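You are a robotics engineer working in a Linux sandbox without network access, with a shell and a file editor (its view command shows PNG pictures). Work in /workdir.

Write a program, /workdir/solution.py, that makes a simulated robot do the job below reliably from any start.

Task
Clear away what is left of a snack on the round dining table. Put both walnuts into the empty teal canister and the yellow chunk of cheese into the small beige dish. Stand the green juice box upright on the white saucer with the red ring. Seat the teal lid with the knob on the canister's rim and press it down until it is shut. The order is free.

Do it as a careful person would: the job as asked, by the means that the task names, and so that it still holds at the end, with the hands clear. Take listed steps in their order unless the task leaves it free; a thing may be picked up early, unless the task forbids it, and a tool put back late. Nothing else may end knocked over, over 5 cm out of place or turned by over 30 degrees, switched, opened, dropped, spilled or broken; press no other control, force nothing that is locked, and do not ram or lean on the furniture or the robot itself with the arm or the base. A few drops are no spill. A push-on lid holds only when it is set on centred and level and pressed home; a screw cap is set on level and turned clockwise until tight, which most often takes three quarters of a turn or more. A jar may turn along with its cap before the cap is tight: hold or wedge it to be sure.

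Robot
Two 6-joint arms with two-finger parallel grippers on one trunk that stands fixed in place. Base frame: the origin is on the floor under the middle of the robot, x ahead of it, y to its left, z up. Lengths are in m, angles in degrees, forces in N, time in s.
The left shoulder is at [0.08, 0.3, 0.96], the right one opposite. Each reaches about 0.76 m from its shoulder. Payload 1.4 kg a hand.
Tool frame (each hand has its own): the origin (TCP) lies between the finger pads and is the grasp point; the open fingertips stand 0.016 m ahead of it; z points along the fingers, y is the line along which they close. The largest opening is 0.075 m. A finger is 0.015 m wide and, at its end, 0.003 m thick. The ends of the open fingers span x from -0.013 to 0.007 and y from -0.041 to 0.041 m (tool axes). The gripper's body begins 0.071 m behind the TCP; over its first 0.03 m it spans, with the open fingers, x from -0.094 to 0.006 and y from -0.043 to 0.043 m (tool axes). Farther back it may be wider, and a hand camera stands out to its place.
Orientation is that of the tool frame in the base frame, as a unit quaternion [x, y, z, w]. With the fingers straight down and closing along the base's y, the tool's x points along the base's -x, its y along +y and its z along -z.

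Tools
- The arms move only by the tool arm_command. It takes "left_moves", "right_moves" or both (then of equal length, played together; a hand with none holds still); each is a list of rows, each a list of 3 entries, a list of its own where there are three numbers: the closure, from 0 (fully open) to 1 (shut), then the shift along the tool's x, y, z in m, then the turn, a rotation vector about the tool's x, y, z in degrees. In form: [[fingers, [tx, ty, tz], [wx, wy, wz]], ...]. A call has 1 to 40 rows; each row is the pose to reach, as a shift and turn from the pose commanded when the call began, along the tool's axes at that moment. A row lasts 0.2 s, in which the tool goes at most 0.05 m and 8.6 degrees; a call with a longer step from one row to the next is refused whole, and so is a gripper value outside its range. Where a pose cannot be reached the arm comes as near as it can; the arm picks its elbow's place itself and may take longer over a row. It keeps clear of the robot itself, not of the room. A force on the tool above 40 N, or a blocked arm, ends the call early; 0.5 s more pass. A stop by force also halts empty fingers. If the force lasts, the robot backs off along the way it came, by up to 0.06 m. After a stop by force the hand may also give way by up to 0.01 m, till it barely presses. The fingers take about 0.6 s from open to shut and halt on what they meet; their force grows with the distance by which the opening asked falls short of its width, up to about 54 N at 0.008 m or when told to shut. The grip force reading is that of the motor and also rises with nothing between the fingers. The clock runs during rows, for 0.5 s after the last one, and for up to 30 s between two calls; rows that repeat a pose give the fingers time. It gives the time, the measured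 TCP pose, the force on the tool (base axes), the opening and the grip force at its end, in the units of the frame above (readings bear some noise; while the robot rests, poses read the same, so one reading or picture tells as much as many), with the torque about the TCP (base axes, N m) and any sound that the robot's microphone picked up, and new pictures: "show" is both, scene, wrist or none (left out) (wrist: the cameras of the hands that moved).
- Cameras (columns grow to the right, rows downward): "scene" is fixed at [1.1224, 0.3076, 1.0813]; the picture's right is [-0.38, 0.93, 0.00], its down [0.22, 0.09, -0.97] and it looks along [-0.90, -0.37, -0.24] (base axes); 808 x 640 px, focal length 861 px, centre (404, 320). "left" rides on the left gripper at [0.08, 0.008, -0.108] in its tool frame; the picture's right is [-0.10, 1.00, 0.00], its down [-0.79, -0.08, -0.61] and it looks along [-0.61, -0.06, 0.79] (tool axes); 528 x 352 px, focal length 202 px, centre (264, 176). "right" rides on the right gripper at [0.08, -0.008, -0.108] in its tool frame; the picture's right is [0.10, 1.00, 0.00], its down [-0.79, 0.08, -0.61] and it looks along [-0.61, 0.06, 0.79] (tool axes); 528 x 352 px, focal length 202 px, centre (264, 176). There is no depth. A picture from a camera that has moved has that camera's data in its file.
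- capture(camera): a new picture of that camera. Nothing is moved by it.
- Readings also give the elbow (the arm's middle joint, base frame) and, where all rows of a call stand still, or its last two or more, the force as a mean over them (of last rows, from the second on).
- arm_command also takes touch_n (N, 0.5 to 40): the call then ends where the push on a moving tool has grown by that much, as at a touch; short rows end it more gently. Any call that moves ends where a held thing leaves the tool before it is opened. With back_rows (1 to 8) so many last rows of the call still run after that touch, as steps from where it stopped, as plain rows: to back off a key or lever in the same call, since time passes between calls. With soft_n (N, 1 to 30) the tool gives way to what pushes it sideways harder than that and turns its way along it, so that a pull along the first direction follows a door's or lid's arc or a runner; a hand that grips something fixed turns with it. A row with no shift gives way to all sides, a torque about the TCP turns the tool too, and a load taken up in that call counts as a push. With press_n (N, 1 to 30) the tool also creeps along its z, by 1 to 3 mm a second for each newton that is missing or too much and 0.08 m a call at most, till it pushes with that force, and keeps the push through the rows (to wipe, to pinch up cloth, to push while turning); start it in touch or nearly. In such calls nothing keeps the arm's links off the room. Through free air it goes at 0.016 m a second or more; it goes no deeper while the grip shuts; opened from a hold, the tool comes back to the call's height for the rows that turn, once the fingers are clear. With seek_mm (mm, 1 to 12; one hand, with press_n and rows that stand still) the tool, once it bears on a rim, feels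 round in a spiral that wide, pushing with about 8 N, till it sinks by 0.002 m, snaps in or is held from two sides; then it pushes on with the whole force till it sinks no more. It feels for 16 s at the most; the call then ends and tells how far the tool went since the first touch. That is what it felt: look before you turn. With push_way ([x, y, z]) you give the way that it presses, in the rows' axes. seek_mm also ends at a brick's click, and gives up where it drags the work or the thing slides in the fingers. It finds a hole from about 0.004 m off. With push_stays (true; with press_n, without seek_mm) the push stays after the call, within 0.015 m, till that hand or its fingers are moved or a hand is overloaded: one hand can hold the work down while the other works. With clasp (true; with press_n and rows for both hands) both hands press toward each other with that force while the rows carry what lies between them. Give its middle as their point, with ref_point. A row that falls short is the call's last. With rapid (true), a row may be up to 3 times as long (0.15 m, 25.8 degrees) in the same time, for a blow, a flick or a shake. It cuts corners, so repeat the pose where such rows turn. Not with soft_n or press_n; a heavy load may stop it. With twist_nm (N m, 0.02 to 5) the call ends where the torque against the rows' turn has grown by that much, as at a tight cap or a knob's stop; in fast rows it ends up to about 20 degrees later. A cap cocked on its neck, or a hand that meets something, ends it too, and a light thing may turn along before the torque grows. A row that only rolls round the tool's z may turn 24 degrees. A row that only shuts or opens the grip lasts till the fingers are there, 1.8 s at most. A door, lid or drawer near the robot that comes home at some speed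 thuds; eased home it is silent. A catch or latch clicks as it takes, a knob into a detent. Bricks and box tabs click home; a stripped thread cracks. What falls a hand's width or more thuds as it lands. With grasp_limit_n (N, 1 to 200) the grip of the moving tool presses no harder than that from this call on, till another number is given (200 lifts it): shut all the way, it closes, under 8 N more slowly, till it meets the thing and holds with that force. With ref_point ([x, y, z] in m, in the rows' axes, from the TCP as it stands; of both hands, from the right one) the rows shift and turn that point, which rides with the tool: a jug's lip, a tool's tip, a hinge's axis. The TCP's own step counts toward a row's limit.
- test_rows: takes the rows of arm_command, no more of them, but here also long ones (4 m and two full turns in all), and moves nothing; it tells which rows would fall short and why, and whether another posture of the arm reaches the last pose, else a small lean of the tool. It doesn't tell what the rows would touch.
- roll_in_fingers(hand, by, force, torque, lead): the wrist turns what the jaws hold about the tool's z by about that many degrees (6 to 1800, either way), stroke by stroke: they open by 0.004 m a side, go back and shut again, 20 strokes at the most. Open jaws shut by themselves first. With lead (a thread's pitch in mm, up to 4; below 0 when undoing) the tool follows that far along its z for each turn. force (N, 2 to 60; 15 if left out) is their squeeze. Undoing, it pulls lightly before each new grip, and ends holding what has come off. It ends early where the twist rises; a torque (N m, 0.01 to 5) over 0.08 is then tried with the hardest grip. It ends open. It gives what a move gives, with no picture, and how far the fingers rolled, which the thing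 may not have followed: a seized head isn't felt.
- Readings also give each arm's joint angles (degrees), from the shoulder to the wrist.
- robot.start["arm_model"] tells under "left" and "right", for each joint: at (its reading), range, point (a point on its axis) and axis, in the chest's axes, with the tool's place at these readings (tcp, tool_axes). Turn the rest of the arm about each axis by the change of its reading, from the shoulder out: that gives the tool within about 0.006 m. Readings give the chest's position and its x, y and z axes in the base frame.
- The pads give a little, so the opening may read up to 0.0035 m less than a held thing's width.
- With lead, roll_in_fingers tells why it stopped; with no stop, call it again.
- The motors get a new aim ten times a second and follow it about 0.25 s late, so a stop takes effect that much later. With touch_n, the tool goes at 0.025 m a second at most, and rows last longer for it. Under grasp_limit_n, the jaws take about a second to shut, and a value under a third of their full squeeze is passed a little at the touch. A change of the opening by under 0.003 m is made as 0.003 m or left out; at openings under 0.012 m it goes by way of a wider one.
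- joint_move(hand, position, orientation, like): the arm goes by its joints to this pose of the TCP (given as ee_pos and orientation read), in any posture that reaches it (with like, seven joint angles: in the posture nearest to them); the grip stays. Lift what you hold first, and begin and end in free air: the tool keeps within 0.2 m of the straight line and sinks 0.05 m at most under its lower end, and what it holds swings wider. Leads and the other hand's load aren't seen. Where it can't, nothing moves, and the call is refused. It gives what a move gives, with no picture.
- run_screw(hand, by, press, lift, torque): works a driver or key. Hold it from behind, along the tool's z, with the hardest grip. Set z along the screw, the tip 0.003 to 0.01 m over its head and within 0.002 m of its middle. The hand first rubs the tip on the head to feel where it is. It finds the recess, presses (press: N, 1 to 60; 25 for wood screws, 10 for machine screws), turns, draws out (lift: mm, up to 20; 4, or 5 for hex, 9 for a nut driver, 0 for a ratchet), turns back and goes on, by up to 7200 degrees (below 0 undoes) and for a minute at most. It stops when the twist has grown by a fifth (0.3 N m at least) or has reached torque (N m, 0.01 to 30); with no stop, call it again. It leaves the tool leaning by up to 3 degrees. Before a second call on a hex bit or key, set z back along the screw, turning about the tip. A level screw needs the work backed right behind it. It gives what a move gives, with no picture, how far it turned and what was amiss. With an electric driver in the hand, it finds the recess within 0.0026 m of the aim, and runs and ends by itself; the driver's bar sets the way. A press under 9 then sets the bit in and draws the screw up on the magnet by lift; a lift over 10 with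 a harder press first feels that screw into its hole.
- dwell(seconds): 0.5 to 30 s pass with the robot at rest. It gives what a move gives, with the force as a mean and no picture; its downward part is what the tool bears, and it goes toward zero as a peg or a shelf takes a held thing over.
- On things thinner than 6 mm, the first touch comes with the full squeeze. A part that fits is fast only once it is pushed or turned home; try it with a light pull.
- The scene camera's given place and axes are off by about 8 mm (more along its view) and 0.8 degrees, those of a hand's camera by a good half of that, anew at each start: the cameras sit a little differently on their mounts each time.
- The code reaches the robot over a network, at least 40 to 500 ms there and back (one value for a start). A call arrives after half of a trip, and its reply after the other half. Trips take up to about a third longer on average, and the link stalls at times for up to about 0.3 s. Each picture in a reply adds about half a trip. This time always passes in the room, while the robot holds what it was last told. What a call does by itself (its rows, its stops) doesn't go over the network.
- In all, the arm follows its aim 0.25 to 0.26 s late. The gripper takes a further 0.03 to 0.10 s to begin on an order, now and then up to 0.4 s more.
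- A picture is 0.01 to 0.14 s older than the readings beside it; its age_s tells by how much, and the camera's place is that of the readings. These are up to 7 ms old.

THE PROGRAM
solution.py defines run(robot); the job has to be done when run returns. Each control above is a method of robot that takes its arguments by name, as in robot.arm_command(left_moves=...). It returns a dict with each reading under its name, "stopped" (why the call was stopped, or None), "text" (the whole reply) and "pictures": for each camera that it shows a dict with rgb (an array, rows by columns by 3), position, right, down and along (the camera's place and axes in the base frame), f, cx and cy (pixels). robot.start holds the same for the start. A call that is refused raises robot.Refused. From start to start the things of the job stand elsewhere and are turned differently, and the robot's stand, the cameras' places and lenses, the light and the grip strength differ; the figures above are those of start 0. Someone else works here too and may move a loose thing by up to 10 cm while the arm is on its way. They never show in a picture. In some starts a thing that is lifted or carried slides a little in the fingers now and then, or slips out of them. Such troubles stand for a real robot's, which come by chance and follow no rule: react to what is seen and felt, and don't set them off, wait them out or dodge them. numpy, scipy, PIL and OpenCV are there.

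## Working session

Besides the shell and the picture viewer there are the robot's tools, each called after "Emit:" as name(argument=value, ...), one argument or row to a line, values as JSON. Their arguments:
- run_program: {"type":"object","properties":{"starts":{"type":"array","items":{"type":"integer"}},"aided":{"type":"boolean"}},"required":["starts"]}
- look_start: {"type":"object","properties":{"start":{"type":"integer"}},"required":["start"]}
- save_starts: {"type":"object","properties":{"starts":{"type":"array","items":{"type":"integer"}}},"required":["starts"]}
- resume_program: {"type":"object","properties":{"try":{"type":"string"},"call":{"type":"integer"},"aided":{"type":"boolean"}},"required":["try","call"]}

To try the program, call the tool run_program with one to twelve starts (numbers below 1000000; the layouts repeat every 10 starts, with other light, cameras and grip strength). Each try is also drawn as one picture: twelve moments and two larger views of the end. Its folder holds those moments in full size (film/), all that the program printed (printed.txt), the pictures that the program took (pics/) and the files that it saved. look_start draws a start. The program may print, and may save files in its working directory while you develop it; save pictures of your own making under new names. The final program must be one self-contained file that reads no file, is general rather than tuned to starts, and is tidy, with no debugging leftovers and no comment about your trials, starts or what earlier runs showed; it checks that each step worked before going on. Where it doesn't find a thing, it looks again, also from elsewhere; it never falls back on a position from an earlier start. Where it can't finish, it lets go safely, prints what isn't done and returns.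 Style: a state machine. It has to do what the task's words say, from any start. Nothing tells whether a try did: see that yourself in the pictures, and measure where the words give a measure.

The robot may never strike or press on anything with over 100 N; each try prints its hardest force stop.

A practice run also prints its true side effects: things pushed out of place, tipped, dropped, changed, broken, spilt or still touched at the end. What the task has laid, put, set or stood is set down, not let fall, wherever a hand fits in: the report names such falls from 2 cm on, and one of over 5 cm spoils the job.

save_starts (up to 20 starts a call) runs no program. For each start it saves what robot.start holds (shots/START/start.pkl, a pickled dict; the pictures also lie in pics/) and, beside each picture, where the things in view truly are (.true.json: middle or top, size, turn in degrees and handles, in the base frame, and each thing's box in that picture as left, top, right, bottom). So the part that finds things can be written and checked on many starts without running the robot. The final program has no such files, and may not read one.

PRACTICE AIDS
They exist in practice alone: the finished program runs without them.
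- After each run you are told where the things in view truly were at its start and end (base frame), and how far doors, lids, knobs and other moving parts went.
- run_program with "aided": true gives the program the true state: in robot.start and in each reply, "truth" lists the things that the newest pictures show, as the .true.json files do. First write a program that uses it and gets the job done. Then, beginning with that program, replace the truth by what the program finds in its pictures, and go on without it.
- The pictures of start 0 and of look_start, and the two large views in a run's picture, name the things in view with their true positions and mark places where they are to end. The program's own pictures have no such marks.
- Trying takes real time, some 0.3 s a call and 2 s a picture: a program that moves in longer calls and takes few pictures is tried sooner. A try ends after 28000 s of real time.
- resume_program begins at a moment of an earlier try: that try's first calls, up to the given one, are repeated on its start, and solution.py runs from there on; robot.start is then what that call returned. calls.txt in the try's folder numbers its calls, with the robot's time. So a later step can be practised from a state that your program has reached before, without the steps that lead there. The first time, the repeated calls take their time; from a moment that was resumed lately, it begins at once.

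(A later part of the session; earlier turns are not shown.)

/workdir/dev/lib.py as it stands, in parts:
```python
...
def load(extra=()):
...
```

View /tmp/ends.png

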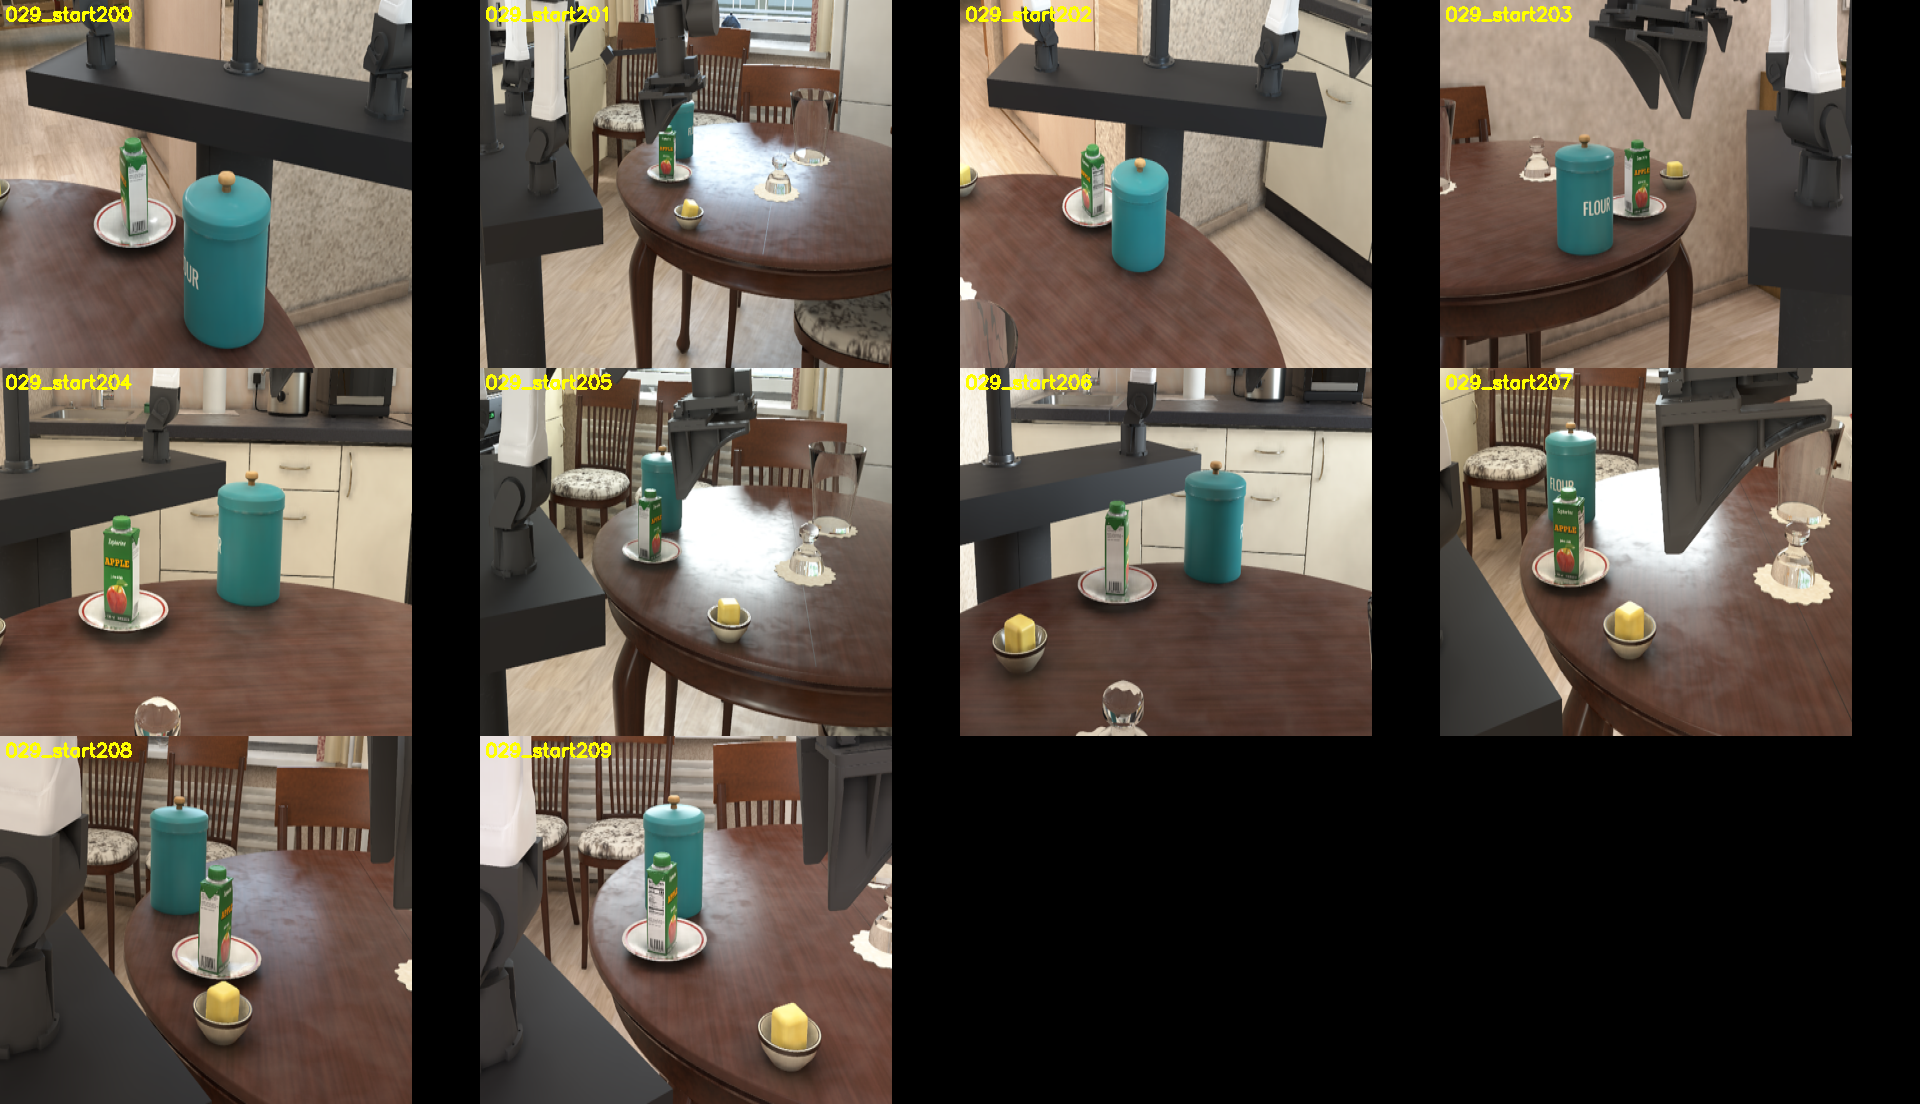

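```bash
cd /workdir; python - <<'E'
import glob,cv2,json,numpy as np
can={0:(.477,.161),1:(.57,.154),2:(.521,.045),3:(.459,.216),4:(.46,.171),5:(.519,.116),6:(.403,.216),7:(.478,.181),8:(.466,.162),9:(.532,.042)}
rows=[]
for d in sorted(glob.glob('/workdir/runs/029_*')):
    c=np.array(can[int(d[-1])]); visits=[]; last=False
    for f in sorted(glob.glob(d+'/pics/*.png')):
        if 'scene' in f: continue
        j=json.load(open(f[:-4]+'.json')); s=-1 if 'left' in f else 1
        p=np.array(j['position']); R=np.array([j['right'],j['down'],j['along']]).T
        M=np.array([[.1*s,1,0],[-.79,.08*s,-.61],[-.61,.06*s,.79]])
        tcp=p+R@M@np.array([-.08,.008*s,.108]); over=np.linalg.norm(tcp[:2]-c)<.035 and tcp[2]<.96
        if over:
            if not last: visits.append([])
            visits[-1].append(f)
        last=over
    print(d[-3:],[len(v) for v in visits])
    fs=[f for v in visits[:2] for f in v[-2:]]+[visits[-1][-1]]
    t=[]
    for f in fs:
        im=cv2.imread(f)[40:260,164:364].copy(); cv2.putText(im,d[-3:]+' '+f.split('/')[-1][:3],(3,14),0,.5,(0,255,255),1); t.append(im)
    rows.append(np.hstack(t))
cv2.imwrite('/tmp/over.png',np.vstack([np.hstack(rows[k:k+2]) for k in range(0,10,2)]))
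E
```

```text
200 [3, 3, 5]
201 [3, 3, 5]
202 [3, 3, 5]
203 [3, 3, 5]
204 [3, 3, 5]
205 [3, 3, 5]
206 [3, 3, 5]
207 [3, 3, 5]
208 [3, 3, 5]
209 [3, 3, 5]
```

View /tmp/over.png

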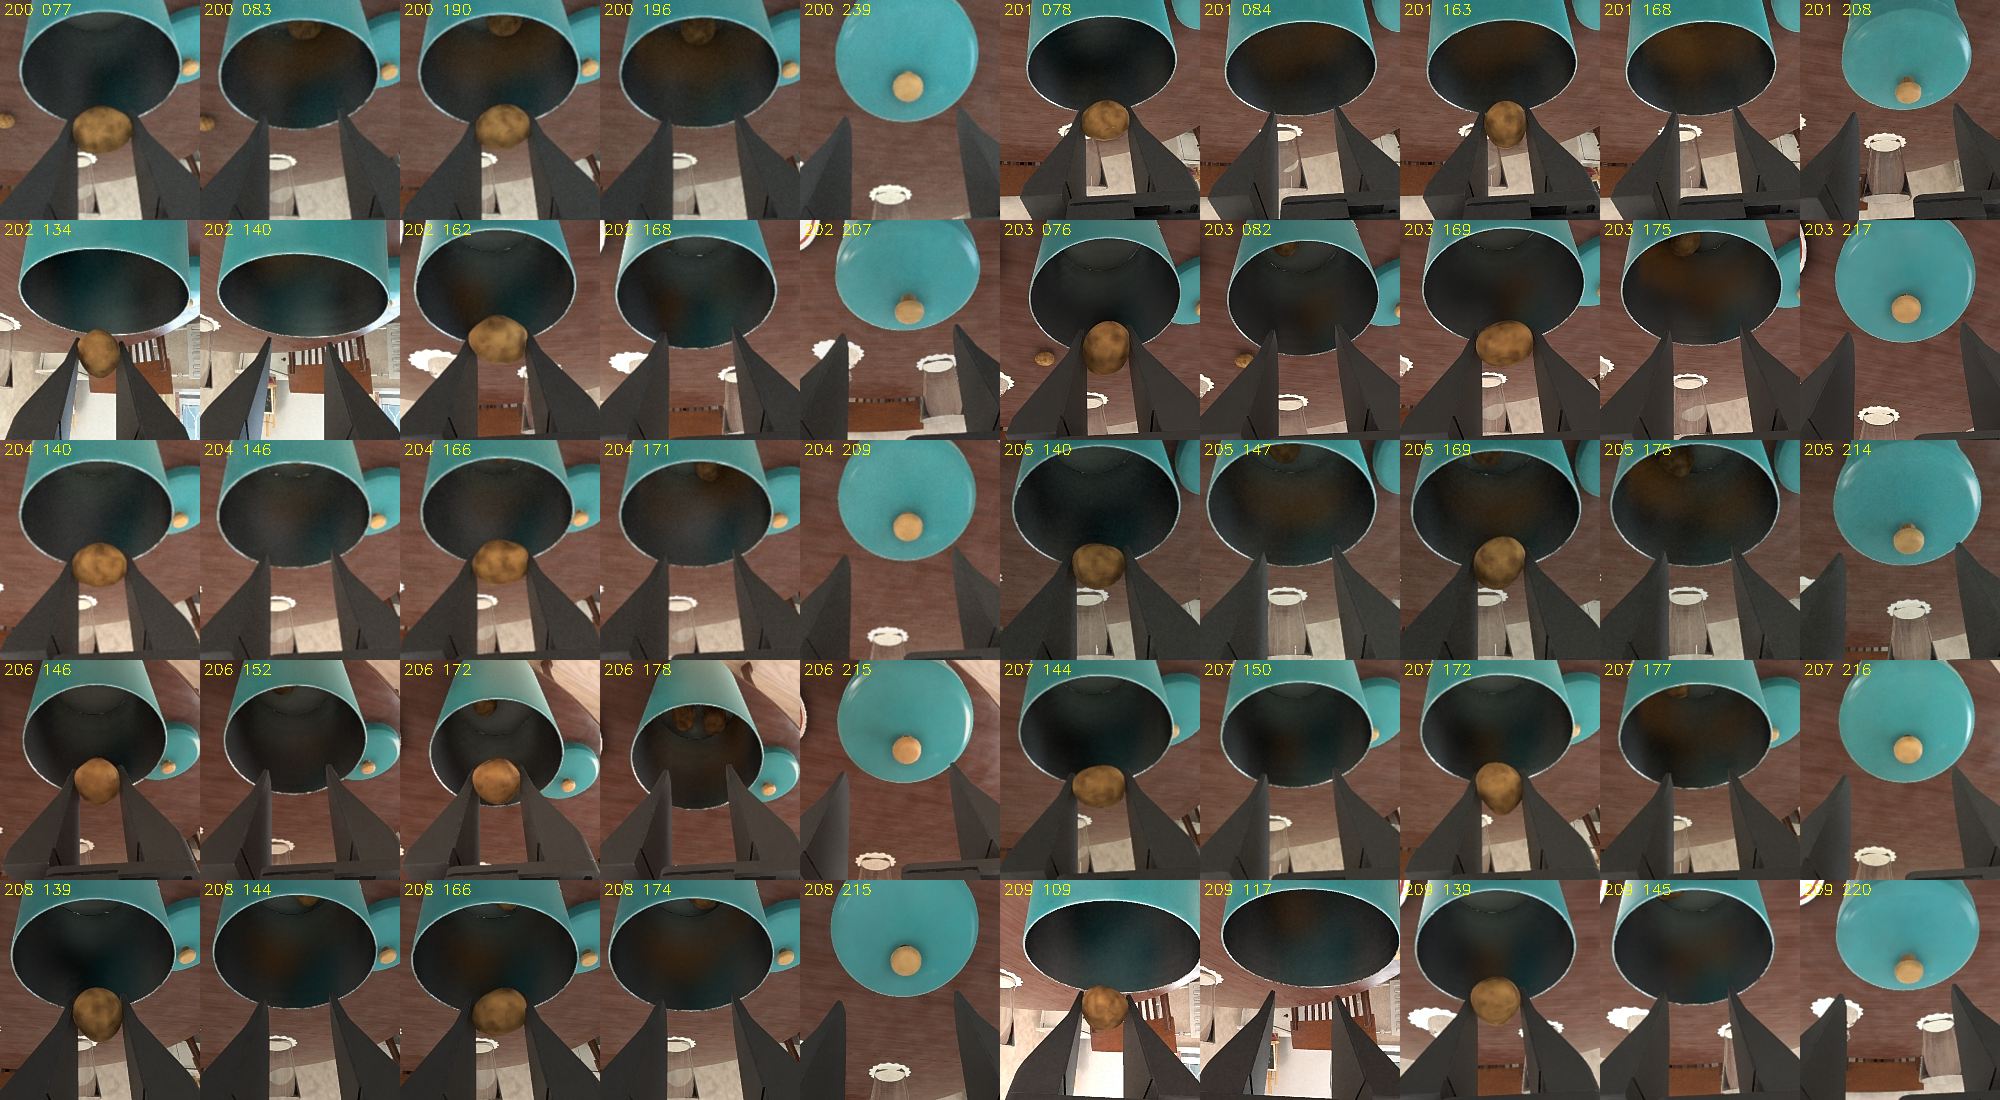

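```bash
cd /workdir; cmp solution.py dev/solution_final1.py && md5sum solution.py
```

```text
43f58149451723ca8008acd3b80b2cef  solution.py
```

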